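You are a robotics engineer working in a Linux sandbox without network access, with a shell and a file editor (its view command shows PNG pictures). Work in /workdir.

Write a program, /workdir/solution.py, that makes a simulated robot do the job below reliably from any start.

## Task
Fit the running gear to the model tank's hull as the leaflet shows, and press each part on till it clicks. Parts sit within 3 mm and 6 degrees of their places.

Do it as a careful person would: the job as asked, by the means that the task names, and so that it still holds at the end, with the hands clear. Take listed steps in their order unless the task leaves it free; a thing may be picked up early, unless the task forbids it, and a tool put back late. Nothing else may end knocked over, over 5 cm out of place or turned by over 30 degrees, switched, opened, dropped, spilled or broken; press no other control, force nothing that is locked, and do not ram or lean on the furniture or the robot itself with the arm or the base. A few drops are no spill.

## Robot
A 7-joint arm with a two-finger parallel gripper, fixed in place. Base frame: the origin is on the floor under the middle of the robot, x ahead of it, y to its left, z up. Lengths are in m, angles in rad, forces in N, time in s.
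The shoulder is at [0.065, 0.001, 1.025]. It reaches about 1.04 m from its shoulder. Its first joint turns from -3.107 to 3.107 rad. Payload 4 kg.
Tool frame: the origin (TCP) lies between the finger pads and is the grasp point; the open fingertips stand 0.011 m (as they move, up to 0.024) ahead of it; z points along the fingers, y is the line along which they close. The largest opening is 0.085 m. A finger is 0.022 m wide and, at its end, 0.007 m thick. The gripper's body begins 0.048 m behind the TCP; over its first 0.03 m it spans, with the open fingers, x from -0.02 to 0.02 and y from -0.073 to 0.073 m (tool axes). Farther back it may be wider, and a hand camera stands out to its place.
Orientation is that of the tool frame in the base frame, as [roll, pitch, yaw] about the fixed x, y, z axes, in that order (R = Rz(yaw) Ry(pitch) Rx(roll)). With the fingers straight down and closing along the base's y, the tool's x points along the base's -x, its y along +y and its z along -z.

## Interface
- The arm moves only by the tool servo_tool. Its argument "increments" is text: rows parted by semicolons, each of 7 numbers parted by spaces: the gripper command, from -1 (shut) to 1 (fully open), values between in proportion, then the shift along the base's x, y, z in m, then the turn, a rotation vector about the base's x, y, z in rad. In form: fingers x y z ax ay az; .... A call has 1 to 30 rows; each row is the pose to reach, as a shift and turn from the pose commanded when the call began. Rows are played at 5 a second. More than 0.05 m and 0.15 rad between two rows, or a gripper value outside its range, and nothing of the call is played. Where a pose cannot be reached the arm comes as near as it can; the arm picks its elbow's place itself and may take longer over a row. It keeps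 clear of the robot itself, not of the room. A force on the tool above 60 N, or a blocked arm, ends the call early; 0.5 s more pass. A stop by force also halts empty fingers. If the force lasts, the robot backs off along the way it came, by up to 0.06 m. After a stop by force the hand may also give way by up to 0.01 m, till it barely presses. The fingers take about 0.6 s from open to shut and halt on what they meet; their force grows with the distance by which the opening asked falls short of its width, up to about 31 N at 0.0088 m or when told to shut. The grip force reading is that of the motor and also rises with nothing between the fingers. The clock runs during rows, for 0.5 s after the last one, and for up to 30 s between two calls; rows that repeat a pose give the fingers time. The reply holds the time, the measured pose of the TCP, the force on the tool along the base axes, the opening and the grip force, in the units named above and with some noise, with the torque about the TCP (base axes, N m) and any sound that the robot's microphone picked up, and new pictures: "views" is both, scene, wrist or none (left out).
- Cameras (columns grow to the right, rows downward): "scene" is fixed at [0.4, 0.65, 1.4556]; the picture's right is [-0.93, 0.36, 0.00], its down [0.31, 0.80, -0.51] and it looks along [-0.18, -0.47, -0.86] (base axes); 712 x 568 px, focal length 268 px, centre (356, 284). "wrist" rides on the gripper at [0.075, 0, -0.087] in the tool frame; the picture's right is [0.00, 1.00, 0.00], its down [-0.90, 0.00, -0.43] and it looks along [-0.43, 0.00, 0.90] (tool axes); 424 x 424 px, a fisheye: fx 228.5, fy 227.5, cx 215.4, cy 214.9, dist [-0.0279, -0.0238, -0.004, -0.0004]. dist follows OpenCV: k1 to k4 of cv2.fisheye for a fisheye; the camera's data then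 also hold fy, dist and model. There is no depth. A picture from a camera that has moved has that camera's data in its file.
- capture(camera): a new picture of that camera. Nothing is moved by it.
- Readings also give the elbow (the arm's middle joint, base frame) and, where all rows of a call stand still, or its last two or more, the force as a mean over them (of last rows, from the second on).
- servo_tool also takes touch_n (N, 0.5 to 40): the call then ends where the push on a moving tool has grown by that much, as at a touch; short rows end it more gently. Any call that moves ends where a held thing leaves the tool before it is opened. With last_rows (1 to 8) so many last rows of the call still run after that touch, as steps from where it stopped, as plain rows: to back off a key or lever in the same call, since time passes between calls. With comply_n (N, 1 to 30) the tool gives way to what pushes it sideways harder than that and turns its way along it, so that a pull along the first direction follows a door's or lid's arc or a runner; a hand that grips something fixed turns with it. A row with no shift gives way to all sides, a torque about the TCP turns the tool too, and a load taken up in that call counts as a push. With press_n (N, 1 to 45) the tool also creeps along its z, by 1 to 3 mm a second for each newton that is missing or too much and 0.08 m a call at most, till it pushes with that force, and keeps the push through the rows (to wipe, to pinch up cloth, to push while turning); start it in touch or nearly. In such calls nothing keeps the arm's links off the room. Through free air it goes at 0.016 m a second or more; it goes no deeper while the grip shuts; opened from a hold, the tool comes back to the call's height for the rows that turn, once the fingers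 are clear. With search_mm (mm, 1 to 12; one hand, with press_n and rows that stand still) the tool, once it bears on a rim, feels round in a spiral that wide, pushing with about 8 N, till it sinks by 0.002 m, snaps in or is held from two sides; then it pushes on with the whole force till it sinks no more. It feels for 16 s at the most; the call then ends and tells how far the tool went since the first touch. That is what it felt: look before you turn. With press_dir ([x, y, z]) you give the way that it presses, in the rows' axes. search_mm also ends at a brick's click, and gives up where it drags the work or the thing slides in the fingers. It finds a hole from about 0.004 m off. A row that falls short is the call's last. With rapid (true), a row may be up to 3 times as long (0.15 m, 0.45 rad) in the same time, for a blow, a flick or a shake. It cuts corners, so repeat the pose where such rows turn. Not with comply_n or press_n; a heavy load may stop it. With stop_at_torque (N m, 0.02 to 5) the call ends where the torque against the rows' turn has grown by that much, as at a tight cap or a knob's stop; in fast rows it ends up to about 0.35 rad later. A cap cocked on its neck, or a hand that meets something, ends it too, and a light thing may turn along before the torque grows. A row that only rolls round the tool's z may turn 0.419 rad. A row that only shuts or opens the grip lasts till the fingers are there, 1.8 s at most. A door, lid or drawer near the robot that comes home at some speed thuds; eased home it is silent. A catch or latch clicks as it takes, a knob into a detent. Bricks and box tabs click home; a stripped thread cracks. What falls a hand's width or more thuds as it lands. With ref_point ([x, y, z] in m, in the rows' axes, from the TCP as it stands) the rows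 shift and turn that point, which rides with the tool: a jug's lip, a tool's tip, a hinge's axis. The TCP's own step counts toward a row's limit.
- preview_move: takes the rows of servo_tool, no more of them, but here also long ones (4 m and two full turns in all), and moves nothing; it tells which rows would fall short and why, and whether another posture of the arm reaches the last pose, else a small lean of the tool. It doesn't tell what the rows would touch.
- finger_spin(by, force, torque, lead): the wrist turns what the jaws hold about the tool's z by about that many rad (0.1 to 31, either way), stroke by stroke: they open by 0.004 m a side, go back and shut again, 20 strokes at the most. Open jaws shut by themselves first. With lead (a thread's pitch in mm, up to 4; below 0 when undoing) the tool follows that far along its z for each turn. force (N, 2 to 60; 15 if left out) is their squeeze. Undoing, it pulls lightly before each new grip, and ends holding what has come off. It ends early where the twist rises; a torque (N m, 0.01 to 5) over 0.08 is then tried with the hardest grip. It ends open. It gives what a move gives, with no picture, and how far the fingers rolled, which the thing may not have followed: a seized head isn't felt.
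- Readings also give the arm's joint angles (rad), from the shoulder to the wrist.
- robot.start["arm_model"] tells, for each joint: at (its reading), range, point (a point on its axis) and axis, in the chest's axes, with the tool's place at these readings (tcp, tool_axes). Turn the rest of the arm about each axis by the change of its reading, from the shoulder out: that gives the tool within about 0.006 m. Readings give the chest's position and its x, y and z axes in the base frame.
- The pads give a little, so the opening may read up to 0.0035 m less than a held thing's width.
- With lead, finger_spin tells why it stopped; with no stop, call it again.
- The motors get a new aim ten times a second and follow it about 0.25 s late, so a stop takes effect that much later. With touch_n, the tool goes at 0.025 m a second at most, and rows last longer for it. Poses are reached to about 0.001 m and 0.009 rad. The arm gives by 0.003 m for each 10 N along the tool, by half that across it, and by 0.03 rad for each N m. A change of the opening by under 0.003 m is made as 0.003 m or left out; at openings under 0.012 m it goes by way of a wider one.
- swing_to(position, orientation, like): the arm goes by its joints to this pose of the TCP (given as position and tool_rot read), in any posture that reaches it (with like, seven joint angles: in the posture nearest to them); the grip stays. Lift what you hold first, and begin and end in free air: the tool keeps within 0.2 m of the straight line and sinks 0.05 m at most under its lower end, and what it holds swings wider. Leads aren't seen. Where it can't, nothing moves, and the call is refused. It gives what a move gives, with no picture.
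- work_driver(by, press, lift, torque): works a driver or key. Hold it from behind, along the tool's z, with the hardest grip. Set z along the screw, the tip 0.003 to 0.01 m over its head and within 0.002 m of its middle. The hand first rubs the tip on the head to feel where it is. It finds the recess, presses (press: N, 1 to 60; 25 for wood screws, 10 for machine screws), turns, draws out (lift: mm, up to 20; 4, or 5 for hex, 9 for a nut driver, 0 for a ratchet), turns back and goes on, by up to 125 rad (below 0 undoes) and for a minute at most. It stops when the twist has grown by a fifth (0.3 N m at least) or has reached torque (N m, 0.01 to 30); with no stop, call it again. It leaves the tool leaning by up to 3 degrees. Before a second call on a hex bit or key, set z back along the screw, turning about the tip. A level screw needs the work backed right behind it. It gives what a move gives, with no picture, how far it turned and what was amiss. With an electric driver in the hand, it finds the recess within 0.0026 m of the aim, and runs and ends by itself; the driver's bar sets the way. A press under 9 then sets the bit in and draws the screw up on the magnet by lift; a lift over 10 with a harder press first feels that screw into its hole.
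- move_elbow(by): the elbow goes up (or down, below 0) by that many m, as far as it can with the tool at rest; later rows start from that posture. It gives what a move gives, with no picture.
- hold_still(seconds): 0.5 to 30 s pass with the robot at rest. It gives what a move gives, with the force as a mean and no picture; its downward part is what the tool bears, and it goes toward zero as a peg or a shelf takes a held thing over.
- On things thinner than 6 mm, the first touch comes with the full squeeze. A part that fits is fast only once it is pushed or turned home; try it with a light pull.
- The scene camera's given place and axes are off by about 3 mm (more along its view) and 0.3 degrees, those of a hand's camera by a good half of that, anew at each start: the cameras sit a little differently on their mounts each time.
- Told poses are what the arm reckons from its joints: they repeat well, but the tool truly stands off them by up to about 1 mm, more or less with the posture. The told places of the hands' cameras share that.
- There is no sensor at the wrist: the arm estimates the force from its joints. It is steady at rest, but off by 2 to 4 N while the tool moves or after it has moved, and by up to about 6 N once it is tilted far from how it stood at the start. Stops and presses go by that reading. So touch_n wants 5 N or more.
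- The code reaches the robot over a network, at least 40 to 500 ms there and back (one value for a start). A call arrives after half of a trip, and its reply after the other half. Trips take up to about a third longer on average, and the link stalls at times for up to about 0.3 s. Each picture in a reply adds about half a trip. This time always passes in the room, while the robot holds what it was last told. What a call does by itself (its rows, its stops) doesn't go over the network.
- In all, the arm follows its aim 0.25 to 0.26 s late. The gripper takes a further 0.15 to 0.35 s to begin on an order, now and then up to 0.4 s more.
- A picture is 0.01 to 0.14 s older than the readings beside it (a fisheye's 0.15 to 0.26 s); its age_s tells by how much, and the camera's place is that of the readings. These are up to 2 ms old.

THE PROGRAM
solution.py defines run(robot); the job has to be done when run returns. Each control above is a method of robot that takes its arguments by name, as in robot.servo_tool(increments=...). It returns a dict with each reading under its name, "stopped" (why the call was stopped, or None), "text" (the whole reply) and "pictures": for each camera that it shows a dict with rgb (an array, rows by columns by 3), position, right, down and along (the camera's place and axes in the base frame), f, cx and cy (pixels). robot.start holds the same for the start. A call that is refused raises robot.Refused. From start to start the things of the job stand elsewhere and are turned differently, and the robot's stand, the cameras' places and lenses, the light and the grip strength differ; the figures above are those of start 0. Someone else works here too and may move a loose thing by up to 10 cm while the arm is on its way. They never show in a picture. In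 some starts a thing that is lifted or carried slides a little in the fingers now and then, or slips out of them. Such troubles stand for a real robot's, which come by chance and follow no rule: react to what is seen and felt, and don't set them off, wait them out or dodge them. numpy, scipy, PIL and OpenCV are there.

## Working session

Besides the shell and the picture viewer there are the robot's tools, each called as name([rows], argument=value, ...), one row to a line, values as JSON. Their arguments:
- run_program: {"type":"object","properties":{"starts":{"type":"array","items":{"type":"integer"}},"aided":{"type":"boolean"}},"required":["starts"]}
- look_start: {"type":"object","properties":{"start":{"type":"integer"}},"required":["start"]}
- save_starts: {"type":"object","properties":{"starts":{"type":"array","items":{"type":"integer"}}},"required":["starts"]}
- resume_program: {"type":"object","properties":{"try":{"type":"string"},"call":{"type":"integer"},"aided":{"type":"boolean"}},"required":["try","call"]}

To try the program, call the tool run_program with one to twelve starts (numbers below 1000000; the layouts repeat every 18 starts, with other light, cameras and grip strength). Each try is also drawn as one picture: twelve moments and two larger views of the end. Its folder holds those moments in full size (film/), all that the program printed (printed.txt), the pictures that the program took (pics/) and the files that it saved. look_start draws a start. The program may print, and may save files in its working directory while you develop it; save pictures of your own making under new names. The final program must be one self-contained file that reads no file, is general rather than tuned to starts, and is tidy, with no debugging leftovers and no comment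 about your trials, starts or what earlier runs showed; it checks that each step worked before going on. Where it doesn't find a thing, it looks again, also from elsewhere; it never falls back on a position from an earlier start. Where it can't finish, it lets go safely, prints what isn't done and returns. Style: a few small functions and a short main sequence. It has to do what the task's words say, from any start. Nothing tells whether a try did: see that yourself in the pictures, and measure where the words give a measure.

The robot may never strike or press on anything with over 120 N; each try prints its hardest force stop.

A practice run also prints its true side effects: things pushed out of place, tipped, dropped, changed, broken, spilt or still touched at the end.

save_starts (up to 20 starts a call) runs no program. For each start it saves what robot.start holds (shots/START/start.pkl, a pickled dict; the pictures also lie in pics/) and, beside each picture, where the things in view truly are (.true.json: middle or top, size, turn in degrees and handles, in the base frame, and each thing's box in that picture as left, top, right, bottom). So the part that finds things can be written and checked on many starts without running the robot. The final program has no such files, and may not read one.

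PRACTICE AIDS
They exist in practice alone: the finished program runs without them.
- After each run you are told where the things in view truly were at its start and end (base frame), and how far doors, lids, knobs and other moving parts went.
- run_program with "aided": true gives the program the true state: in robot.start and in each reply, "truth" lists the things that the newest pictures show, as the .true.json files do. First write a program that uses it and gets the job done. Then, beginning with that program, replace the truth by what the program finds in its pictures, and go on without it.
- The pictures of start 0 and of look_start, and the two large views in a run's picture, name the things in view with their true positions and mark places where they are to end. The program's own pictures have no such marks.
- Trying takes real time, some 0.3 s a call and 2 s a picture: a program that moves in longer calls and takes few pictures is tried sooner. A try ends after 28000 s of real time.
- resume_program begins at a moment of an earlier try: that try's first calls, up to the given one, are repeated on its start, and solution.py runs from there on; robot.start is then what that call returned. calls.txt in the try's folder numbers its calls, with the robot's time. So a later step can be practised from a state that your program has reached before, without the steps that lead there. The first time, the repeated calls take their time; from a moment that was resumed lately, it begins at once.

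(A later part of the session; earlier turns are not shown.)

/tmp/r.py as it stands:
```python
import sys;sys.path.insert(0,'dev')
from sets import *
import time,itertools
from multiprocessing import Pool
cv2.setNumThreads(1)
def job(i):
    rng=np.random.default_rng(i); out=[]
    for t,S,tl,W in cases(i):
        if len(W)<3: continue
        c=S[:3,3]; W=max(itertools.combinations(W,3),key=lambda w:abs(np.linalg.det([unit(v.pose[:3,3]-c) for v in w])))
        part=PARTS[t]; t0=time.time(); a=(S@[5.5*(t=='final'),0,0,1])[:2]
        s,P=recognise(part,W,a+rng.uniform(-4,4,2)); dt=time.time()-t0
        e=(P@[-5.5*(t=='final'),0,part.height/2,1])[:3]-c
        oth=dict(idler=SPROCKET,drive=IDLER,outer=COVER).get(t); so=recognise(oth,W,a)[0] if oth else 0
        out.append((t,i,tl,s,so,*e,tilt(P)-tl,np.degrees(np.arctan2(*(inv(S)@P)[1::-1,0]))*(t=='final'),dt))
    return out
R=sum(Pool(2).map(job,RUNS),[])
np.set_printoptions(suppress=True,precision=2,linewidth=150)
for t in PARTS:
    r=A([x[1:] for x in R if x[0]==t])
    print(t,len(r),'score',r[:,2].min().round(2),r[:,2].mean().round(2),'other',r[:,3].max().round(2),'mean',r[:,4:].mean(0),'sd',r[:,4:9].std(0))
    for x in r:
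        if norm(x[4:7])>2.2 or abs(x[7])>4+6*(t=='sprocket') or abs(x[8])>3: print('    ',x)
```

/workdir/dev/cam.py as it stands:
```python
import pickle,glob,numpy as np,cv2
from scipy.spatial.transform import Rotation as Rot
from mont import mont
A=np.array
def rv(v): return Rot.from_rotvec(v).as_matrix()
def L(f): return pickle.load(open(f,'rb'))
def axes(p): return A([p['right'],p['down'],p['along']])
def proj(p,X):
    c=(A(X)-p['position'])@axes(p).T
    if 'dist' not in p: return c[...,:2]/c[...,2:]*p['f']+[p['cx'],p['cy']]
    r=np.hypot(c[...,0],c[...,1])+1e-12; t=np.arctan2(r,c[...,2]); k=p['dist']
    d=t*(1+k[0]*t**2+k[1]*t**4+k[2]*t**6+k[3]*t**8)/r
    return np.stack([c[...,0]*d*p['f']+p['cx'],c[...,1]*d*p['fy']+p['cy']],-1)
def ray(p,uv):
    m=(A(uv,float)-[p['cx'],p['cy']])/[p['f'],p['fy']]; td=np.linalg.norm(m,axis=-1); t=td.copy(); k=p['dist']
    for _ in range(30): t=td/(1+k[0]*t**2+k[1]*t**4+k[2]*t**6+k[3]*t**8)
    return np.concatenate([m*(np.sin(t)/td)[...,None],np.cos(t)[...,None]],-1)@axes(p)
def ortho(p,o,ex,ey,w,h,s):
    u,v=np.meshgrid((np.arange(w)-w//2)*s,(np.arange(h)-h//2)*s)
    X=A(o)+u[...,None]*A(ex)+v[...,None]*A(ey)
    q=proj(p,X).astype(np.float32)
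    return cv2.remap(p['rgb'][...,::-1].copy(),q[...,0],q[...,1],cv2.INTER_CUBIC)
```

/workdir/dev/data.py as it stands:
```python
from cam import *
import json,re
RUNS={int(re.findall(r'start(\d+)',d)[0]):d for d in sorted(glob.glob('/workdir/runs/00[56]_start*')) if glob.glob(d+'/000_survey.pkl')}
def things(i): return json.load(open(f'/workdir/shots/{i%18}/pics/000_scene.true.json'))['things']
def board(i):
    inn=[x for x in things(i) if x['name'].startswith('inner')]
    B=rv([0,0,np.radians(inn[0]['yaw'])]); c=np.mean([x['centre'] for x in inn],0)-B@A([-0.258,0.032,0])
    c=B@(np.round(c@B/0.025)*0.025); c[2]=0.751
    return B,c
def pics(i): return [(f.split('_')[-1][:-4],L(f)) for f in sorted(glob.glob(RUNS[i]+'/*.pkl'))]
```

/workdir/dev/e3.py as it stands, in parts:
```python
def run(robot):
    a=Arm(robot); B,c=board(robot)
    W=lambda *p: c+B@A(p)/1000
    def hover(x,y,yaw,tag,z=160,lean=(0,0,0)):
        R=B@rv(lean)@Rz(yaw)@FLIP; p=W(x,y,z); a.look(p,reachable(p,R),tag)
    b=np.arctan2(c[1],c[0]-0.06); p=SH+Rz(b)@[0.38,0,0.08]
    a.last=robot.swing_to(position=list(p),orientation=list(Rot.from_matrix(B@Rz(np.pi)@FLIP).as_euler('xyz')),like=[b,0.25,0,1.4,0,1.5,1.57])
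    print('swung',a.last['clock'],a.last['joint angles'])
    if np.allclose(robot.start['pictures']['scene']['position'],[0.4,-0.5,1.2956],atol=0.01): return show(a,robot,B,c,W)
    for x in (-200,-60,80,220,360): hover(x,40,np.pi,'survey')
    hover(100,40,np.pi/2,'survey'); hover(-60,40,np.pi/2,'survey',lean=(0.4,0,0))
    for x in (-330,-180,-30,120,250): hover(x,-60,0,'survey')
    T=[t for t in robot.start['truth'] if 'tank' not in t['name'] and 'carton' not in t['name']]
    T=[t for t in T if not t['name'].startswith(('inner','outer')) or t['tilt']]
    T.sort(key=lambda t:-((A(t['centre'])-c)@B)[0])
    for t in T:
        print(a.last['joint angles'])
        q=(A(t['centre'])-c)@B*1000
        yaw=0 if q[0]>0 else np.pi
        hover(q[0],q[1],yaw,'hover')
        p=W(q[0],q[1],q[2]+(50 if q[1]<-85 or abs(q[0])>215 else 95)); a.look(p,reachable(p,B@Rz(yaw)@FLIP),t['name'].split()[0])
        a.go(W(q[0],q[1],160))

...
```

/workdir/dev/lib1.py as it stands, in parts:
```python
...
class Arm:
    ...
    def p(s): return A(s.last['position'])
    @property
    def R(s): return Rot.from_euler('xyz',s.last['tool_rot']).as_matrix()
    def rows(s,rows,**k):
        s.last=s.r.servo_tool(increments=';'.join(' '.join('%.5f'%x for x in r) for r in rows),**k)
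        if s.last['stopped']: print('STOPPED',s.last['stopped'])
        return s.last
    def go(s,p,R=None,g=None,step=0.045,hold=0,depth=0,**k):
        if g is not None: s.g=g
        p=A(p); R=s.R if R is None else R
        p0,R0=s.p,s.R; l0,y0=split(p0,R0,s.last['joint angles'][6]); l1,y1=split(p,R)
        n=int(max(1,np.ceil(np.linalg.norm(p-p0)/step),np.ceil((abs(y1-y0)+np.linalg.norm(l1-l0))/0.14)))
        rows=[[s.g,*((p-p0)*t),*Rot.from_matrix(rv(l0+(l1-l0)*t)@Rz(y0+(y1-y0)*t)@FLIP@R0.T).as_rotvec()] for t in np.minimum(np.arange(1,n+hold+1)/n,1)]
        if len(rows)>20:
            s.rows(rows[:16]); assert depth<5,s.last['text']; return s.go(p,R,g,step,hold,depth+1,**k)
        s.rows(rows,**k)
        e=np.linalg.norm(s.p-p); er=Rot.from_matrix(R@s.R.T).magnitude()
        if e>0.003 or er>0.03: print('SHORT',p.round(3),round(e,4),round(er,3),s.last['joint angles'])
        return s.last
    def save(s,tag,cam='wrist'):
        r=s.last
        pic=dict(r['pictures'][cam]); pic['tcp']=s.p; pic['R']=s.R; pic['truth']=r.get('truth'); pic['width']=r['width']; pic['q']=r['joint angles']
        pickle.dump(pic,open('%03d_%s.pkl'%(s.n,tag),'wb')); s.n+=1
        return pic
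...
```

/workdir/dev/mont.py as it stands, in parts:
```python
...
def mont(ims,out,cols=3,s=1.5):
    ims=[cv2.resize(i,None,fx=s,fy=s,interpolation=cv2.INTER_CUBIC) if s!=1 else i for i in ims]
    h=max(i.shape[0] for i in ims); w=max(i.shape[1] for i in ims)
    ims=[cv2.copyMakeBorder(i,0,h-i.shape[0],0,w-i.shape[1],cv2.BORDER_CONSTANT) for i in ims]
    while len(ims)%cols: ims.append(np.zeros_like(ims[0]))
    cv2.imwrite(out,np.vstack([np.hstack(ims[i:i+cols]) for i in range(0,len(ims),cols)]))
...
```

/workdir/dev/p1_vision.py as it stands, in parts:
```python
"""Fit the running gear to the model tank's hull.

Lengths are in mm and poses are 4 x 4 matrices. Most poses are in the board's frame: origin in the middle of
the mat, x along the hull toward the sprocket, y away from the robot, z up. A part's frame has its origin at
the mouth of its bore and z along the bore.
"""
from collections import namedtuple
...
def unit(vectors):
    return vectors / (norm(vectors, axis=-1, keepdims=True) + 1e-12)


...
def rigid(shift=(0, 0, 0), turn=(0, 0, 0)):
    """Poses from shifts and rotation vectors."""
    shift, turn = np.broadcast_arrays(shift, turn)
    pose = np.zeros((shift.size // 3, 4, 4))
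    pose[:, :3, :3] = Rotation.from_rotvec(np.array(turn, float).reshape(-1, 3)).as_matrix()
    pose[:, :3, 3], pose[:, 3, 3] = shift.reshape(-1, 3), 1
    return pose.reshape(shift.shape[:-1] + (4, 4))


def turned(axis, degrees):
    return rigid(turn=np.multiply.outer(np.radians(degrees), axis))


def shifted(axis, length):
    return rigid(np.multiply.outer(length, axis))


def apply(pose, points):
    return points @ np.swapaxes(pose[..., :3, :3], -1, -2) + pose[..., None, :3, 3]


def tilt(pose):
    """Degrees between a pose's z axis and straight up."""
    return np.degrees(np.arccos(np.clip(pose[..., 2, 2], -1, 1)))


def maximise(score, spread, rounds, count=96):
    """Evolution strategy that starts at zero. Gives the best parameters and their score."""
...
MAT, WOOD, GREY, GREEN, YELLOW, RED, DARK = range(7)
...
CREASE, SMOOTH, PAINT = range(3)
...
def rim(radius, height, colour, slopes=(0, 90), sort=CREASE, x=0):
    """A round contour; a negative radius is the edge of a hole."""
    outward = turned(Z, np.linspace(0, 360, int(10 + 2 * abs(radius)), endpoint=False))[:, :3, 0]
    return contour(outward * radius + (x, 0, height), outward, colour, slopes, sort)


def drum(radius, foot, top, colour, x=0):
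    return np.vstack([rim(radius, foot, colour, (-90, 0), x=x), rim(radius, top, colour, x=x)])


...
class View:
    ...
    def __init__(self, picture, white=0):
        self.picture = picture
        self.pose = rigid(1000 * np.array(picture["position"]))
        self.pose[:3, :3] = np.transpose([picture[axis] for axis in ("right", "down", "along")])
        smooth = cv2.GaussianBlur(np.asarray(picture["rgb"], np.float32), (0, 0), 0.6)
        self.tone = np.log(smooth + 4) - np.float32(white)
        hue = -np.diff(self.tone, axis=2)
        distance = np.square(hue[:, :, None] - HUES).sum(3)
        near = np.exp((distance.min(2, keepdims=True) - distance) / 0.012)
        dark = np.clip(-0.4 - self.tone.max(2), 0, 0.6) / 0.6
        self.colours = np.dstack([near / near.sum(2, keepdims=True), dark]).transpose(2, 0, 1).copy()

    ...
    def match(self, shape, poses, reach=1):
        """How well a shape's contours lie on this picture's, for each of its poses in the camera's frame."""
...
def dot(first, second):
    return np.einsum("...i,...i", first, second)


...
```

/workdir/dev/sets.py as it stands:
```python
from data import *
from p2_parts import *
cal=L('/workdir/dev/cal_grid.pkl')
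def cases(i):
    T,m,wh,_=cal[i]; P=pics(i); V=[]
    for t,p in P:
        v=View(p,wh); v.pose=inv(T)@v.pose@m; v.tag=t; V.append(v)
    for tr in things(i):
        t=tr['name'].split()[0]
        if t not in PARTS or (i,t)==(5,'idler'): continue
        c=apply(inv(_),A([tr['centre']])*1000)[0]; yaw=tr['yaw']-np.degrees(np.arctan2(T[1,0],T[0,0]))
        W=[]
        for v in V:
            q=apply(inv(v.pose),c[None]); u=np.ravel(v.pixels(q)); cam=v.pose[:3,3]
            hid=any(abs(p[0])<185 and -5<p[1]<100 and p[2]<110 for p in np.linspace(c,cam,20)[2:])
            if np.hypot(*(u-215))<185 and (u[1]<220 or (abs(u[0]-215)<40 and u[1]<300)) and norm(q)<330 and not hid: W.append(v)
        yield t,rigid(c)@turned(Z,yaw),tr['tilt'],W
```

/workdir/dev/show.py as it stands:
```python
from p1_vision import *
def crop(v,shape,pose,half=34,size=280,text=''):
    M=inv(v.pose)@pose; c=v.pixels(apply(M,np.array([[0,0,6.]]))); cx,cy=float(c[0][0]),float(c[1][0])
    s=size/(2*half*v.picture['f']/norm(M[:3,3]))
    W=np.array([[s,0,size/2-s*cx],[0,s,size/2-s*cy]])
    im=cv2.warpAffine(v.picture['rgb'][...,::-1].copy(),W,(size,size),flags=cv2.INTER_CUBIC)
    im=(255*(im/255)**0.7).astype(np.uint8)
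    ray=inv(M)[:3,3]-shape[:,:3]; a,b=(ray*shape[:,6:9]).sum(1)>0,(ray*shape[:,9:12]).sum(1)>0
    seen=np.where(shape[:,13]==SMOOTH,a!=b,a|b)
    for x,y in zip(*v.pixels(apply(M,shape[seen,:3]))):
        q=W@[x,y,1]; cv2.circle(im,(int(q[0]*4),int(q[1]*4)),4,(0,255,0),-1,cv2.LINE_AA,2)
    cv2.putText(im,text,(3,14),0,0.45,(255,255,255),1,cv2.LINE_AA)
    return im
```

View /workdir/v/a.png

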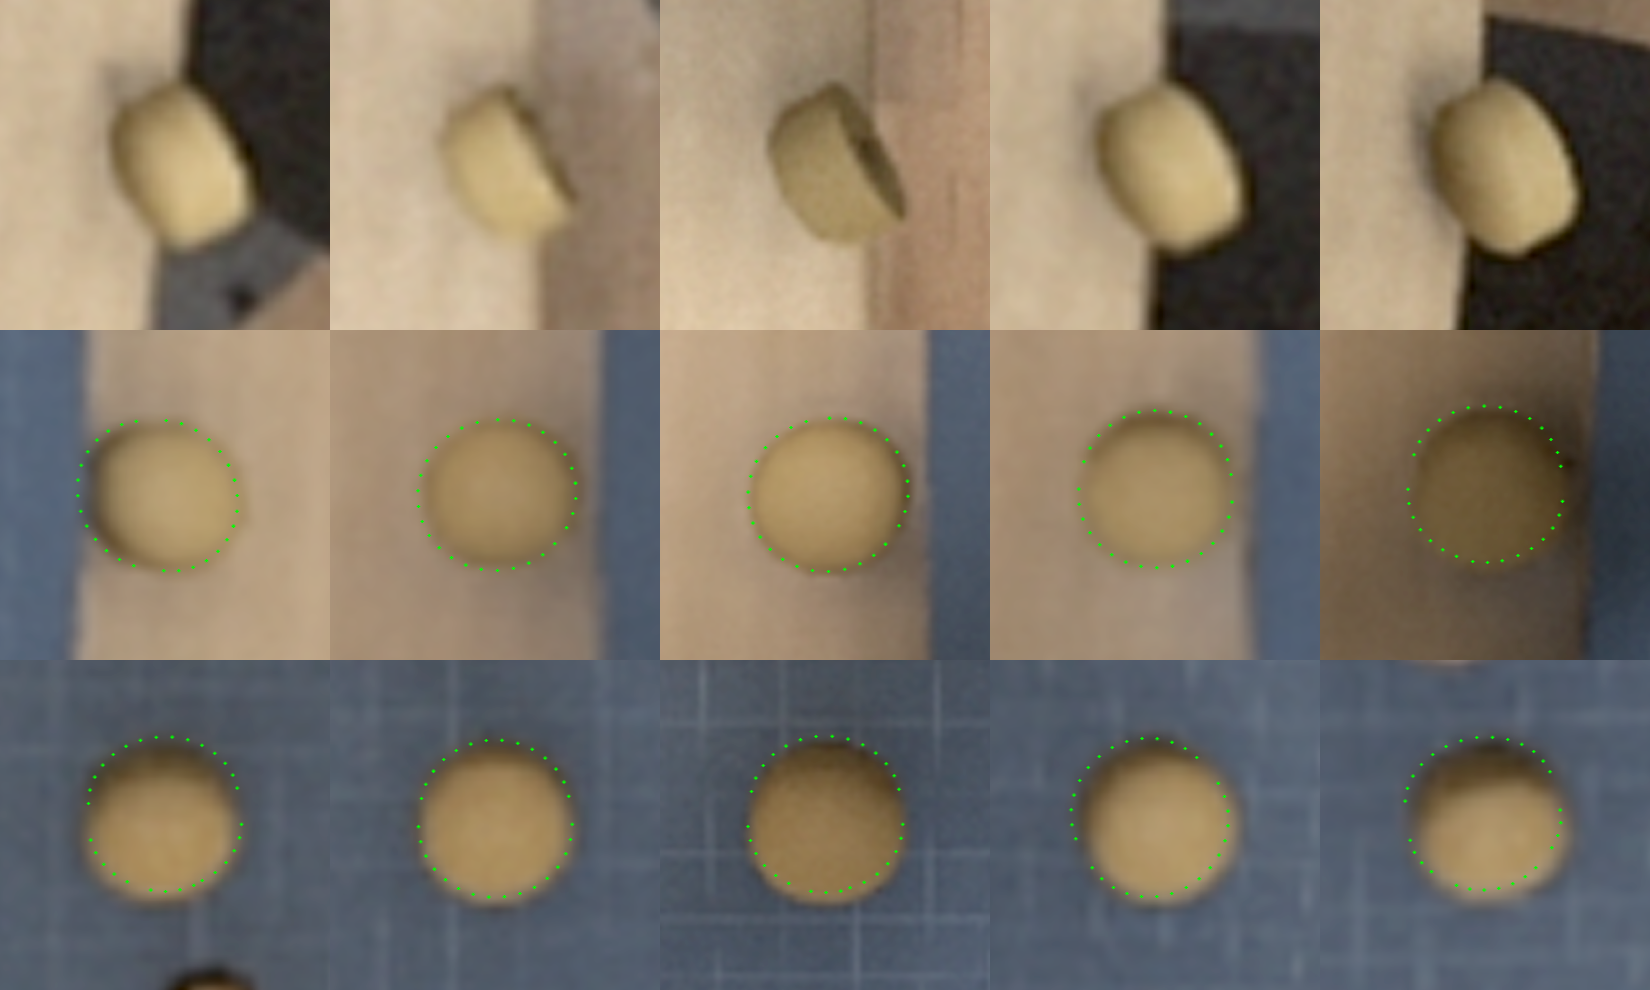

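```bash
cd /workdir && cat > dev/p2_parts.py <<'E'
from p1_vision import *
import os
LAM=float(os.environ.get('LAM',0.02))
def paint(radius, height, colour):
    return rim(radius, height, colour, (90, 90), PAINT)


def flank(radius, height, colour):
    ring = rim(radius, height, colour, (0, 0), SMOOTH)
    ring[:, 3:6], ring[:, 9:12] = Z, np.roll(ring[:, 6:9], 1, axis=0)
    return ring

LOBE = np.array([-19.6, 4.2, 0])
def lobed_drum():
    body, lobe = drum(16.2, 0, 9, GREEN), drum(7.3, 0, 9, GREEN)
    lobe[:, :3] += LOBE
    return np.vstack([body[body[:, :3] @ unit(LOBE) < 15], lobe[lobe[:, :3] @ unit(LOBE) > 15]])


Part = namedtuple("Part", "name radius wall height colour shape")
TYRE = drum(21.8, 0, 11.5, DARK)
INNER = Part("inner road wheel", 21.8, 11, 11, RED, np.vstack([TYRE, paint(19.6, 11, RED), paint(3.1, 12, DARK)]))
OUTER = Part("outer road wheel", 21.8, 11, 16, YELLOW, np.vstack([TYRE, paint(19.2, 11, YELLOW)]))
IDLER = Part("idler wheel", 18.5, 11, 12, GREY, np.vstack([drum(18.5, 0, 11, GREY), rim(-14.7, 11, GREY), rim(-2.5, 12, GREY)]))
HOUSING = Part("final drive housing", 16.5, 9, 20, GREEN, np.vstack([lobed_drum(), paint(3.7, 20, GREY)]))
SPROCKET = Part("drive sprocket", 22.5, 11, 20, GREY, np.vstack([drum(20.7, 0, 11.5, GREY), paint(2.5, 20, GREY), paint(2.5, 20, GREY)]))
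COVER = Part("sprocket hub cover", 10, 8.5, 12, YELLOW, np.vstack([rim(9.7, 0, YELLOW, (-90, 0)), rim(9.7, 8.7, YELLOW, (0, 50), SMOOTH), rim(7, 11, YELLOW, (50, 75), SMOOTH), rim(3, 12, YELLOW, (75, 90), SMOOTH), *(flank(9.7, z, YELLOW) for z in (2, 4.3, 6.6))]))
PARTS = dict(inner=INNER, outer=OUTER, idler=IDLER, final=HOUSING, drive=SPROCKET, sprocket=COVER)
STANDS = [(side * x, y) for side in (-1, 1) for x, y in ((220, -12), (220, 68), (296, -4), (296, 76), (130, -82))] + [(48, -82)]
# x y half x, half y, radius, top
BLOCKS = np.array([(0, 0, 900, 900, 0, -11), (0, 0, 330, 140, 0, 0), (0, 46, 120, 58, 0, 6), (-38, -82, 9, 9, 0, 7), *((x, y, 0, 0, 6, 7) for x, y in STANDS)], np.float32)

def beside(points, block):
    off = np.abs(points[..., :2] - block[:2]) - block[2:4]
    return np.hypot(*np.moveaxis(np.maximum(off, 0), -1, 0)) + np.minimum(np.maximum(off[..., 0], off[..., 1]), 0) - block[4]

def ground(points):
    near = [block for block in BLOCKS if beside(points.reshape(-1, 3)[0], block) < 80]
    return np.max([np.where(beside(points, block) < 0, block[5], -99) for block in near], axis=0)

def unrest(part, poses):
    rims = part.shape[::2, :3]
    foot = rims[rims[:, 2] == 0]
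    points = apply(poses, np.vstack([part.shape[:, :3], *(foot * share for share in np.arange(0.1, 1, 0.1))]))
    gap = (points[..., 2] - ground(points)).min(1)
    return np.minimum(abs(gap), 5) + poses[:, 2, 3] + poses[:, 2, 2] * part.wall / 2 - np.clip(gap, -5, 5)

def refine(part, views, pose, spread, reach=1, rounds=14):
    middle = shifted(Z, part.wall / 2)

    def posed(change):
        return pose @ middle @ rigid(change[..., :3], change[..., 3:]) @ inv(middle)

    def score(change):
        return np.mean([view.match(part.shape, inv(view.pose) @ posed(change), reach) for view in views], axis=0)

    best, value = maximise(lambda c: score(c) - LAM / reach * unrest(part, posed(c)), np.array(spread), rounds)
    return score(best[None])[0], posed(best)

def recognise(part, views, place):
    spins = np.arange(0, 360, 45) if part is HOUSING else (0,)
    turns = [turned(Z, s) for s in spins] + [turned(Z, s) @ turned(Y, 90) for s in range(0, 360, 45) if part is COVER]+ [turned(Z, s) @ turned(Y, 20) for s in range(0, 360, 90) if part is not COVER and part is not HOUSING]
    seeds = [rigid((*place, 4)) @ t @ shifted(Z, -part.wall / 2) for t in turns]
    rough = sorted((refine(part, views, seed, (2.5, 2.5, 4, .15, .15, .2), 2.5, 7) for seed in seeds), key=lambda r: -r[0])
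    return max((refine(part, views, pose, (1, 1, 1.5, .1, .1, .1)) for _, pose in rough[:9 if part is COVER else 3]), key=lambda r: r[0])
E
OMP_NUM_THREADS=1 python /tmp/r.py
```

```text
inner 52 score 0.14 0.65 other 0.0 mean [-1.22  2.8  -9.13  2.17  0.    1.06] sd [ 5.19 12.11 48.65  9.14  0.  ]
     [  11.      0.      0.14    0.    -32.71   69.6  -269.9    65.15   -0.      0.99]
     [  12.      0.      0.16    0.    -19.97   56.42 -233.59   17.77    0.      0.97]
outer 53 score 0.16 0.66 other 0.56 mean [-0.64 -0.75 -6.82  4.18  0.    0.88] sd [ 2.9   8.52 35.68 19.14  0.  ]
     [   1.      0.      0.23    0.47   -3.29  -60.42 -134.72   87.54    0.      0.76]
     [   9.     10.      0.16    0.53  -21.06   14.62 -227.55  112.41    0.      0.85]
idler 13 score 0.11 0.59 other 0.51 mean [  8.11   3.3  -31.26  10.04   0.     0.79] sd [ 27.76  10.68 109.11  31.48   0.  ]
     [  15.      0.      0.11    0.18  104.26   40.27 -409.23  119.06   -0.      0.91]
final 14 score 0.6 0.68 other 0.0 mean [-0.01  0.3   0.05  0.22  0.33  0.94] sd [0.55 0.48 0.2  0.28 0.77]
drive 14 score 0.44 0.5 other 0.37 mean [-0.34 -0.21  0.29  0.1   0.    0.77] sd [0.56 0.37 0.26 1.64 0.  ]
     [ 7.   28.    0.5   0.37  0.81  0.29  0.09 -4.42 -0.    0.81]
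sprocket 14 score 0.52 0.68 other 0.0 mean [-0.25  0.09 -0.76 29.99  0.    2.26] sd [ 0.58  0.86  1.7  31.5   0.  ]
     [ 11.    90.     0.74   0.     0.18  -0.32   1.72 -22.12  -0.     2.02]
     [ 7.    0.    0.75  0.   -0.64  1.82 -2.09 51.49  0.    2.52]
     [ 1.    0.    0.7   0.    0.43  1.1  -2.05 67.49  0.    2.21]
     [10.    0.    0.67  0.    0.01 -1.05 -3.87 71.22 -0.    2.45]
     [15.    0.    0.69  0.   -1.04 -1.12 -3.31 67.11  0.    2.15]
     [ 2.    0.    0.7   0.    0.76 -0.68 -1.25 50.41 -0.    2.02]
     [ 5.    0.    0.7   0.   -0.33  0.75 -1.17 55.46  0.    2.32]
     [ 9.    0.    0.72  0.   -0.56  1.14 -2.24 59.13  0.    2.26]
```

```bash
cd /workdir && python - <<'E'
s=open('dev/p2_parts.py').read()
a=s.index('def unrest'); b=s.index('def recognise')
s=s[:a]+'''def settled(part, poses):
    foot = rim(part.radius - 0.5, 0, 0)[::2, :3]
    points = apply(poses, np.vstack([part.shape[:, :3], *(foot * share for share in np.arange(0.1, 1, 0.08))]))
    return shifted(Z, (ground(points) - points[..., 2]).max(-1)) @ poses

def refine(part, views, pose, spread, reach=1, rounds=12):
    middle = shifted(Z, part.wall / 2)

    def posed(change):
        return settled(part, rigid(change[:, :3]) @ pose @ middle @ rigid(turn=change[:, 3:]) @ inv(middle))

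    def match(poses):
        return np.mean([view.match(part.shape, inv(view.pose) @ poses, reach) for view in views], axis=0)

    def score(change):
        poses = posed(change)
        return match(poses) - LAM / reach * (poses @ middle)[:, 2, 3]

    best = posed(maximise(score, np.array(spread), rounds, 60)[0][None])
    return match(best)[0], best[0]

'''+s[b:].replace('2.5, 2.5, 4,','2.5, 2.5, 0,').replace('1, 1, 1.5,','1, 1, 0,')
open('dev/p2_parts.py','w').write(s)
E
OMP_NUM_THREADS=1 python /tmp/r.py
```

```text
inner 52 score 0.61 0.67 other 0.0 mean [-0.22  0.4   0.55  0.54  0.    0.71] sd [0.35 0.29 0.04 0.4  0.  ]
outer 53 score 0.62 0.68 other 0.56 mean [-0.23  0.12 -0.06  0.22  0.    0.59] sd [0.49 0.54 0.46 1.2  0.  ]
     [ 9.   10.    0.65  0.54 -1.39  0.26 -2.74 -6.66 -0.    0.6 ]
idler 13 score 0.57 0.63 other 0.49 mean [0.11 0.17 0.14 1.24 0.   0.54] sd [0.36 0.47 0.27 1.02 0.  ]
final 14 score 0.6 0.67 other 0.0 mean [-0.02  0.27  0.05  0.19  0.37  0.63] sd [0.53 0.46 0.17 0.23 0.48]
drive 14 score 0.44 0.5 other 0.38 mean [-0.32 -0.15  0.3   0.06  0.    0.54] sd [0.57 0.37 0.25 1.68 0.  ]
     [ 7.   28.    0.5   0.38  0.86  0.43  0.1  -4.07 -0.    0.59]
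sprocket 14 score 0.52 0.67 other 0.0 mean [-0.07 -0.4   0.97 11.29  0.    1.43] sd [ 0.6   0.55  1.54 28.88  0.  ]
     [ 11.    90.     0.73   0.    -0.06  -0.38   1.24 -22.01  -0.     1.17]
     [12.    0.    0.63  0.    1.32 -0.81  4.15 85.2   0.    1.44]
     [15.    0.    0.65  0.    0.49 -1.83  4.93 74.84  0.    1.45]
```

```bash
cd /workdir && sed -i 's/(x, y, 0, 0, 6, 7)/(x, y, 0, 0, 6.8, 7)/' dev/p2_parts.py && LAM=0.01 OMP_NUM_THREADS=1 python /tmp/r.py; cat > /tmp/s.py <<'E'
import sys;sys.path.insert(0,'dev')
from sets import *
import itertools
from show import crop
ims=[]
for i in RUNS:
  for t,S,tl,W in cases(i):
    if t=='sprocket':
        c=S[:3,3]; W=max(itertools.combinations(W,3),key=lambda w:abs(np.linalg.det([unit(v.pose[:3,3]-c) for v in w])))
        R=[refine(COVER,W,rigid(c)@t@shifted(Z,-6),(1.5,1.5,0,0,0,0) if k==0 else (1.5,1.5,0,.3,0,0)) for k,t in enumerate([np.eye(4)]+[turned(Z,s)@turned(Y,90) for s in range(0,360,45)])]
        print(i,[(round(float(s),2),int(np.degrees(np.arctan2(P[1,2],P[0,2])))) for s,P in R])
        if i in(11,12,15):
            for v in W: ims+= [crop(v,COVER.shape,P,half=20,size=280) for s,P in (R[0],max(R[1:],key=lambda r:r[0]))]
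mont(ims,'v/a.png',6,1)
E
python /tmp/s.py
```

```text
inner 52 score 0.61 0.67 other 0.0 mean [-0.24  0.39  0.61  1.    0.    0.73] sd [0.35 0.29 0.08 0.61 0.  ]
outer 53 score 0.62 0.68 other 0.58 mean [-0.2   0.08  0.13  0.83  0.    0.61] sd [0.48 0.49 0.35 1.04 0.  ]
idler 13 score 0.57 0.63 other 0.49 mean [0.12 0.18 0.27 1.76 0.   0.55] sd [0.36 0.46 0.27 1.21 0.  ]
     [15.    0.    0.6   0.49  0.23 -0.4  -0.35  5.1  -0.    0.65]
final 14 score 0.6 0.68 other 0.0 mean [-0.02  0.27  0.11  0.28  0.39  0.64] sd [0.53 0.47 0.2  0.27 0.54]
drive 14 score 0.45 0.5 other 0.38 mean [-0.24  0.01  0.6   0.28  0.    0.53] sd [0.54 0.43 0.33 2.57 0.  ]
     [ 7.   28.    0.5   0.38  0.9   0.31  0.11 -4.13  0.    0.57]
     [ 2.   23.    0.48  0.35 -0.1   0.95  0.71 -4.07  0.    0.46]
     [ 9.   28.    0.48  0.36 -0.03  0.61  1.07 -4.89  0.    0.57]
sprocket 14 score 0.54 0.67 other 0.0 mean [-0.14 -0.43  1.46 14.24  0.    1.47] sd [ 0.64  0.51  1.76 28.03  0.  ]
     [ 11.    90.     0.74   0.    -0.06  -0.43   1.23 -21.9   -0.     1.39]
     [14.    0.    0.54  0.   -1.43 -0.23  4.48 35.45 -0.    1.44]
     [12.    0.    0.64  0.    1.45 -0.9   4.62 79.47  0.    1.62]
     [15.    0.    0.65  0.    0.52 -1.81  4.94 74.64  0.    1.38]
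     [ 4.    0.    0.68  0.   -0.17  0.07  1.68 10.58  0.    1.29]
11 [(0.43, 0), (0.6, -58), (0.65, 119), (0.65, 119), (0.65, 119), (0.65, 119), (0.6, -58), (0.6, -58), (0.6, -58)]
14 [(0.49, 0), (0.41, 89), (0.4, 89), (0.42, 133), (0.42, 134), (0.42, 133), (0.42, 137), (0.37, -144), (0.34, -53)]
7 [(0.73, 0), (0.6, 63), (0.6, 63), (0.6, 64), (0.6, 158), (0.6, 158), (0.6, 158), (0.58, -68), (0.57, -68)]
1 [(0.67, 0), (0.56, 1), (0.52, 26), (0.54, 120), (0.54, 117), (0.54, 123), (0.51, -161), (0.51, -54), (0.56, 1)]
10 [(0.65, 0), (0.59, -12), (0.55, 63), (0.55, 81), (0.55, 82), (0.58, -8), (0.58, -9), (0.56, -73), (0.59, -12)]
12 [(0.61, 0), (0.6, -16), (0.61, -13), (0.6, -18), (0.6, -19), (0.51, -162), (0.6, -14), (0.6, -19), (0.61, -14)]
13 [(0.66, 0), (0.53, -49), (0.53, 49), (0.53, 49), (0.54, -172), (0.55, -171), (0.54, -172), (0.53, -49), (0.53, -48)]
15 [(0.64, 0), (0.58, 31), (0.58, 31), (0.58, 31), (0.52, 173), (0.52, 173), (0.59, -72), (0.59, -70), (0.59, -71)]
16 [(0.65, 0), (0.58, 37), (0.58, 37), (0.58, 37), (0.51, 165), (0.51, 166), (0.51, 164), (0.56, -32), (0.56, -32)]
2 [(0.67, 0), (0.48, 41), (0.47, 41), (0.48, 41), (0.44, 171), (0.44, 171), (0.42, -126), (0.45, -59), (0.45, -59)]
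3 [(0.65, 0), (0.56, -6), (0.56, -5), (0.48, 135), (0.48, 169), (0.48, 170), (0.53, -124), (0.56, -5), (0.56, -5)]
4 [(0.65, 0), (0.5, 117), (0.51, 54), (0.51, 121), (0.51, 121), (0.5, 174), (0.51, 173), (0.5, 174), (0.47, -12)]
5 [(0.69, 0), (0.53, 35), (0.53, 35), (0.56, 142), (0.56, 142), (0.56, 142), (0.56, 142), (0.56, 142), (0.52, 35)]
9 [(0.71, 0), (0.6, 20), (0.6, 20), (0.6, 20), (0.55, 137), (0.55, 137), (0.53, -153), (0.6, 20), (0.6, 20)]
```

View /workdir/v/a.png

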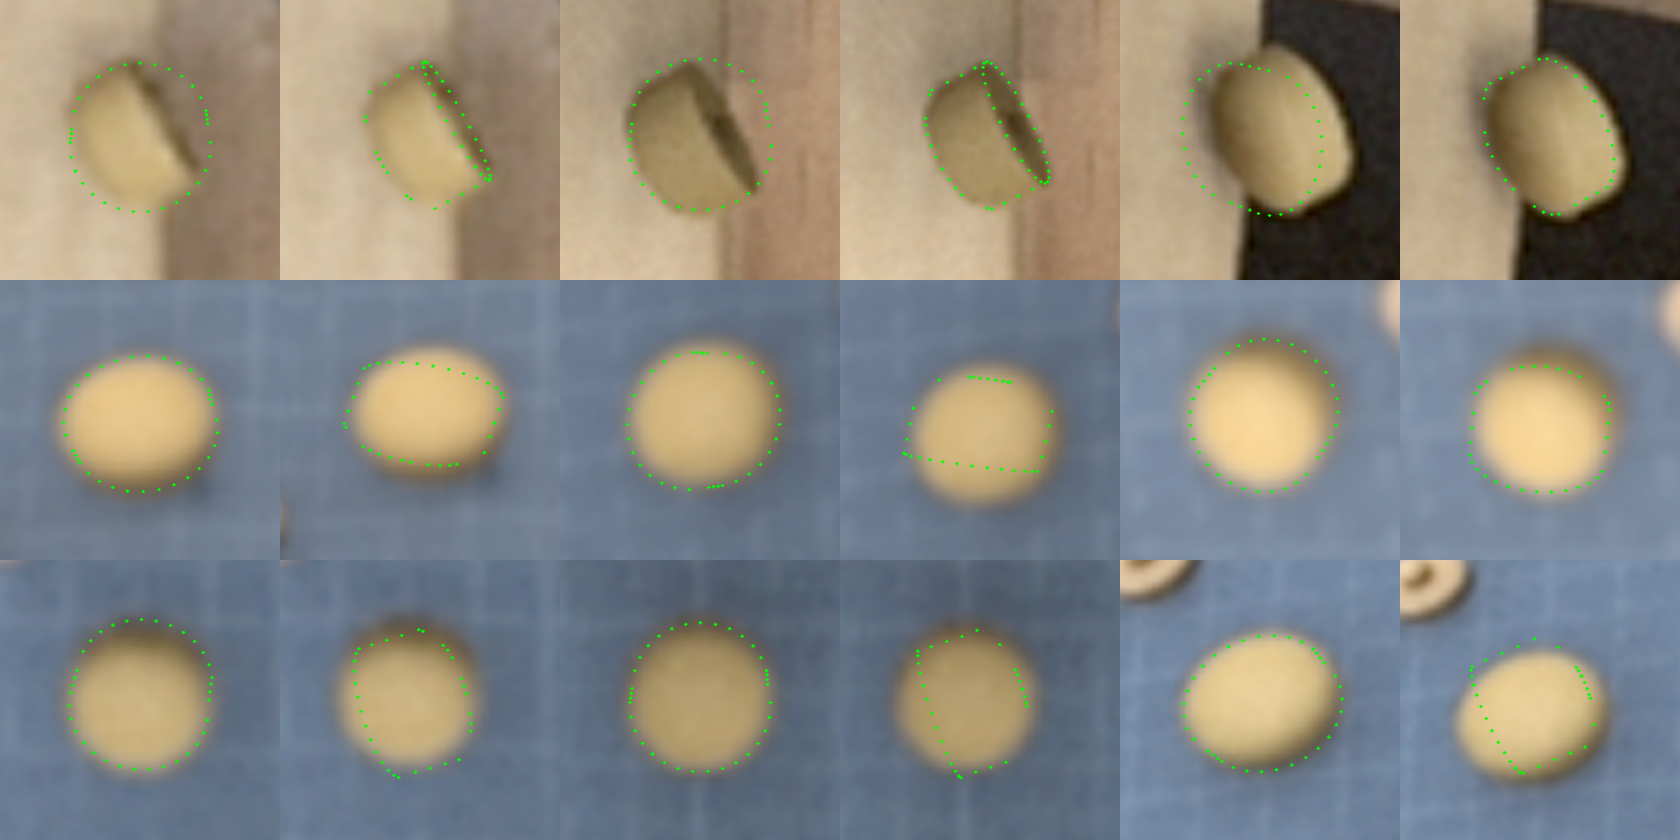

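```bash
cd /workdir && cat > dev/main.py <<'E'
"""Fit the running gear to the model tank's hull.

Lengths are in mm and poses are 4 x 4 matrices. Most poses are in the board's frame: origin in the middle of
the mat, x along the hull toward the sprocket, y away from the robot, z up. A part's frame has its origin at
the mouth of its bore and z along the bore.
"""
from collections import namedtuple

import cv2
import numpy as np
from numpy.linalg import inv, norm
from scipy import ndimage
from scipy.spatial.transform import Rotation


class Trouble(Exception):
    """A step did not work."""


# ---------------------------------------------------------------- geometry

X, Y, Z = np.eye(3)


def dot(first, second):
    return np.einsum("...i,...i", first, second)


def unit(vectors):
    return vectors / (norm(vectors, axis=-1, keepdims=True) + 1e-12)


def wrap(angle):
    return (angle + np.pi) % (2 * np.pi) - np.pi


def lattice(*axes):
    """All combinations of the given values, one to a row."""
    return np.stack(np.meshgrid(*axes, indexing="ij"), -1).reshape(-1, len(axes))


def rigid(shift=(0, 0, 0), turn=(0, 0, 0)):
    """Poses from shifts and rotation vectors."""
    shift, turn = np.broadcast_arrays(shift, turn)
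    pose = np.zeros((shift.size // 3, 4, 4))
    pose[:, :3, :3] = Rotation.from_rotvec(np.array(turn, float).reshape(-1, 3)).as_matrix()
    pose[:, :3, 3], pose[:, 3, 3] = shift.reshape(-1, 3), 1
    return pose.reshape(shift.shape[:-1] + (4, 4))


def turned(axis, degrees):
    return rigid(turn=np.multiply.outer(np.radians(degrees), axis))


def shifted(axis, length):
    return rigid(np.multiply.outer(length, axis))


def downward(place, heading):
    """The pose of a tool that points down, with its camera toward the heading."""
    return rigid(place) @ turned(Z, heading) @ turned(X, 180)


def apply(pose, points):
    return points @ np.swapaxes(pose[..., :3, :3], -1, -2) + pose[..., None, :3, 3]


def tilt(pose):
    """Degrees between a pose's z axis and straight up."""
    return np.degrees(np.arccos(np.clip(pose[..., 2, 2], -1, 1)))


def maximise(score, spread, rounds, count=60):
    """The parameters with the best score, by an evolution strategy that starts at zero."""
    random = np.random.default_rng(0)
    mean, cover = np.zeros(len(spread)), np.eye(len(spread))
    for _ in range(rounds):
        steps = random.standard_normal((count // 2, len(spread))) @ np.linalg.cholesky(cover).T
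        steps = np.vstack([0 * mean, steps, -steps])
        best = steps[np.argsort(-score((mean + steps) * spread))[:count // 6]]
        mean, cover = mean + best.mean(0), 0.4 * cover + 0.6 * best.T @ best / len(best)
    return mean * spread


# A block is an upright obstacle: middle x and y, half length and breadth, rounding, top, lean toward y.

def post(place, radius, top):
    return place[0], place[1], 0, 0, radius, top, 0


def beside(points, block):
    """Level distance from a block's wall, negative inside it."""
    x, y, length, breadth, rounding, _, lean = map(float, block)
    along = np.abs(points[..., 0] - x) - length
    across = np.abs(points[..., 1] - y - lean * points[..., 2]) - breadth
    outside = np.sqrt(np.maximum(along, 0) ** 2 + np.maximum(across, 0) ** 2)
    return outside + np.minimum(np.maximum(along, across), 0) - rounding


# ---------------------------------------------------------------- the kit

# Colours as log(red / green) and log(green / blue) after white balance; DARK goes by brightness instead.
MAT, WOOD, GREY, GREEN, YELLOW, RED, DARK = range(7)
HUES = np.float32([(-.2, -.27), (.19, .24), (.035, -.055), (-.01, .2), (.21, .42), (.62, .1)])

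# A shape is a list of contour points: place, tangent, normals of the two faces that meet there, colour, sort.
CREASE, SMOOTH, PAINT = range(3)


def contour(points, outward, colour, slopes=(0, 90), sort=CREASE):
    faces = [outward * np.cos(slope) + Z * np.sin(slope) for slope in np.radians(slopes)]
    return np.hstack([points, np.cross(Z, outward), *faces, np.tile((colour, sort), (len(points), 1))])


def polygon(corners, height, colour, count):
    starts = np.insert(np.array(corners, float), 2, height, axis=1)
    sides = np.roll(starts, -1, axis=0) - starts
    points = starts[:, None] + sides[:, None] * (np.arange(count)[:, None] + 0.5) / count
    return contour(points.reshape(-1, 3), np.repeat(unit(np.cross(sides, Z)), count, axis=0), colour)


def rim(radius, height, colour, slopes=(0, 90), sort=CREASE):
    """A round contour; a negative radius makes it the edge of a hole."""
    outward = turned(Z, np.linspace(0, 360, int(10 + 2 * abs(radius)), endpoint=False))[:, :3, 0]
    return contour(outward * radius + Z * height, outward, colour, slopes, sort)


def patch(radius, height, colour):
    return rim(radius, height, colour, (90, 90), PAINT)


def drum(radius, height, colour):
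    return np.vstack([rim(radius, 0, colour, (-90, 0)), rim(radius, height, colour)])


def lobed_drum(radius, height, colour):
    body, lobe = drum(radius, height, colour), drum(7.3, height, colour)
    lobe[:, :3] += 20 * LOBE
    return np.vstack([body[body[:, :3] @ LOBE < 15], lobe[lobe[:, :3] @ LOBE > 15]])


def domed_drum(radius, height, colour):
    flanks = [rim(radius, share * height, colour, (0, 0), SMOOTH) for share in (0.25, 0.5, 0.75)]
    for flank in flanks:
        flank[:, 3:6], flank[:, 9:12] = Z, np.roll(flank[:, 6:9], 1, axis=0)
    dome = [rim(share * radius, height + rise, colour, slopes, SMOOTH)
            for share, rise, slopes in ((1, 0, (0, 50)), (0.72, 2.3, (50, 75)), (0.3, 3.3, (75, 90)))]
    return np.vstack([rim(radius, 0, colour, (-90, 0)), *flanks, *dome])


# wall: height of the round wall that is gripped; bare: how much of its foot the fingertips leave free.
Part = namedtuple("Part", "name radius wall height bare colour shape")
Seat = namedtuple("Seat", "part place pin")

LOBE = turned(Z, 168)[:3, 0]
INNER = Part("inner road wheel", 21.8, 11, 11, 1.5, RED,
             np.vstack([drum(21.8, 11.5, DARK), patch(19.6, 11, RED), patch(3.1, 12, DARK)]))
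OUTER = Part("outer road wheel", 21.8, 11, 16, 2, YELLOW,
             np.vstack([drum(21.8, 11.5, DARK), patch(19.2, 11, YELLOW)]))
IDLER = Part("idler wheel", 18.5, 11, 12, 2, GREY,
             np.vstack([drum(18.5, 11, GREY), rim(-14.7, 11, GREY), rim(-2.5, 12, GREY)]))
HOUSING = Part("final drive housing", 16.5, 9, 20, 3.5, GREEN,
               np.vstack([lobed_drum(16.2, 9, GREEN), patch(3.7, 20, GREY)]))
SPROCKET = Part("drive sprocket", 22.5, 11, 20, 1.5, GREY,
                np.vstack([drum(20.7, 11.5, GREY), patch(2.4, 20, GREY), patch(2.6, 20, GREY)]))
COVER = Part("sprocket hub cover", 10, 8.5, 12, 2, YELLOW, domed_drum(9.7, 8.7, YELLOW))

SEATS = [*(Seat(INNER, (x, 18, 95), 9) for x in (-105, -49, 7, 63)),
         *(Seat(OUTER, (x, 18, 107), 9) for x in (-77, -21, 35, 91)),
         Seat(IDLER, (-144.5, 50, 95), 9), Seat(HOUSING, (138, 53, 88), 5),
         Seat(SPROCKET, (138, 53, 99), 9), Seat(COVER, (138, 53, 112), 7)]

MAT_EDGE = polygon([(-330, -140), (330, -140), (330, 140), (-330, 140)], 0, MAT, 30)
HULL_EDGE = polygon([(-161, 77), (-161, 42), (-143, 20), (120, 20), (161, 46), (156, 77)], 88, YELLOW, 15)[:-15]
RULING = np.vstack([lattice(np.arange(-320, 321, 10), np.arange(-128.5, 130, 3.1), 0),
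                    lattice(np.arange(-318.5, 320, 3.1), np.arange(-130, 131, 10), 0)])
STANDS = [(48, -82), *((side * x, y) for side in (-1, 1)
                       for x, y in ((220, -12), (220, 68), (296, -4), (296, 76), (130, -82)))]
GROUND = [(0, 0, 900, 900, 0, -11, 0), (0, 0, 330, 140, 0, 0, 0), (0, 46, 120, 58, 0, 6, 0),
          (-38, -82, 9, 9, 0, 7, 0), *(post(place, 6.8, 7) for place in STANDS)]
FIXTURE = [*GROUND, *(post(place, 3, 14) for place in STANDS), post((-38, -82), 7, 13),
           (0, 49, 161, 29, 0, 88, 0), (0, 77, 161, 2, 0, 90, 0), (0, 46, 100, 52, 0, 70, 0),
           (-7, 18, 98, 0, 6, 116, 0), post((-144.5, 50), 6, 104)]
TANK = (0, 44, 160, 44, 8, 124, 0)


# ---------------------------------------------------------------- seeing

def sample(image, pixels):
    return cv2.remap(image, *pixels, cv2.INTER_LINEAR, borderMode=cv2.BORDER_REPLICATE)


def camera_pose(picture):
    pose = rigid(1000 * np.array(picture["position"]))
    pose[:3, :3] = np.transpose([picture[axis] for axis in ("right", "down", "along")])
    return pose


class View:
    """A picture with its camera's pose, as log brightness (tone) and as shares of the kit's colours."""

    def __init__(self, picture, pose, white=0):
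        self.picture, self.pose = picture, pose
        smooth = cv2.GaussianBlur(np.asarray(picture["rgb"], np.float32), (0, 0), 0.6)
        self.tone = np.log(smooth + 4) - np.float32(white)
        distance = np.square(np.diff(self.tone, axis=2)[:, :, None] + HUES).sum(3)
        near = np.exp((distance.min(2, keepdims=True) - distance) / 0.012)
        dark = np.clip(-0.4 - self.tone.max(2), 0, 0.6) / 0.6
        self.colours = np.dstack([near / near.sum(2, keepdims=True), dark]).transpose(2, 0, 1).copy()

    def pixels(self, points, poses=np.eye(4)[None]):
        """Columns and rows of points that ride on the given poses."""
        lens = self.picture
        x, y, z = np.moveaxis(apply(np.float32(inv(self.pose) @ poses), np.float32(points)), -1, 0)
        if lens.get("model") == "fisheye":
            off = np.sqrt(x * x + y * y) + 1e-6
            angle = np.minimum(np.arctan2(off, z), 1.3)
            scale = angle * np.polyval(np.float32([*lens["dist"][::-1], 1]), angle * angle) / off
        else:
            scale = 1 / np.maximum(z, 1e-3)
        return (np.float32(x * scale * lens["f"] + lens["cx"]),
                np.float32(y * scale * lens.get("fy", lens["f"]) + lens["cy"]))

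    def open_field(self, pixels):
        """Which pixels of the hand camera lie inside its circle and above the fingers."""
        right, down = pixels[0] - self.picture["cx"], pixels[1] - self.picture["cy"]
        return (np.hypot(right, down) < 200) & (down < 25)

    def match(self, shape, poses, blur=1):
        """How well a shape's contours lie on this picture's edges and colour borders, for each of its poses."""
        shape = np.float32(shape)
        points, tangent, first, second = np.hsplit(shape[:, :12], 4)
        colour, sort = shape[:, 12:].T
        ray = np.float32(inv(poses) @ self.pose)[:, None, :3, 3] - points
        length = np.sqrt(dot(ray, ray))
        facing = dot(ray, first) / length, dot(ray, second) / length
        border = (facing[0] * facing[1] < 0) | (sort == PAINT)
        across = np.cross(tangent, ray)
        stretch = np.sqrt(dot(across, across)) / length + 1e-6
        weight = stretch * np.where(sort == SMOOTH, border, np.clip(5 * np.maximum(*facing), 0, 1))
        outward = np.where(sort == PAINT, 1, np.sign(dot(across, first + second)))
        across *= (outward / stretch * np.resize((0.8, 1.2, 2), len(shape)) * blur / self.picture["f"])[..., None]
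        inside, outside = self.pixels(points - across, poses), self.pixels(points + across, poses)
        step = sample(self.tone, inside) - sample(self.tone, outside)
        score = 1 - 0.7 / (np.sqrt(dot(step, step)) + 0.7)
        for each in np.unique(colour).astype(int):
            share = self.colours[each]
            score += 0.4 * (border & (colour == each)) * (sample(share, inside) - sample(share, outside))
        return dot(score, weight) / (weight.sum(1) + 1e-6)


def match(views, shape, poses, blur=1):
    return np.mean([view.match(shape, poses, blur) for view in views], axis=0)


def level(change):
    """Poses from a shift and a turn about z."""
    return rigid(change[..., :3], change[..., 3:4] * Z)


def spot_mat(picture):
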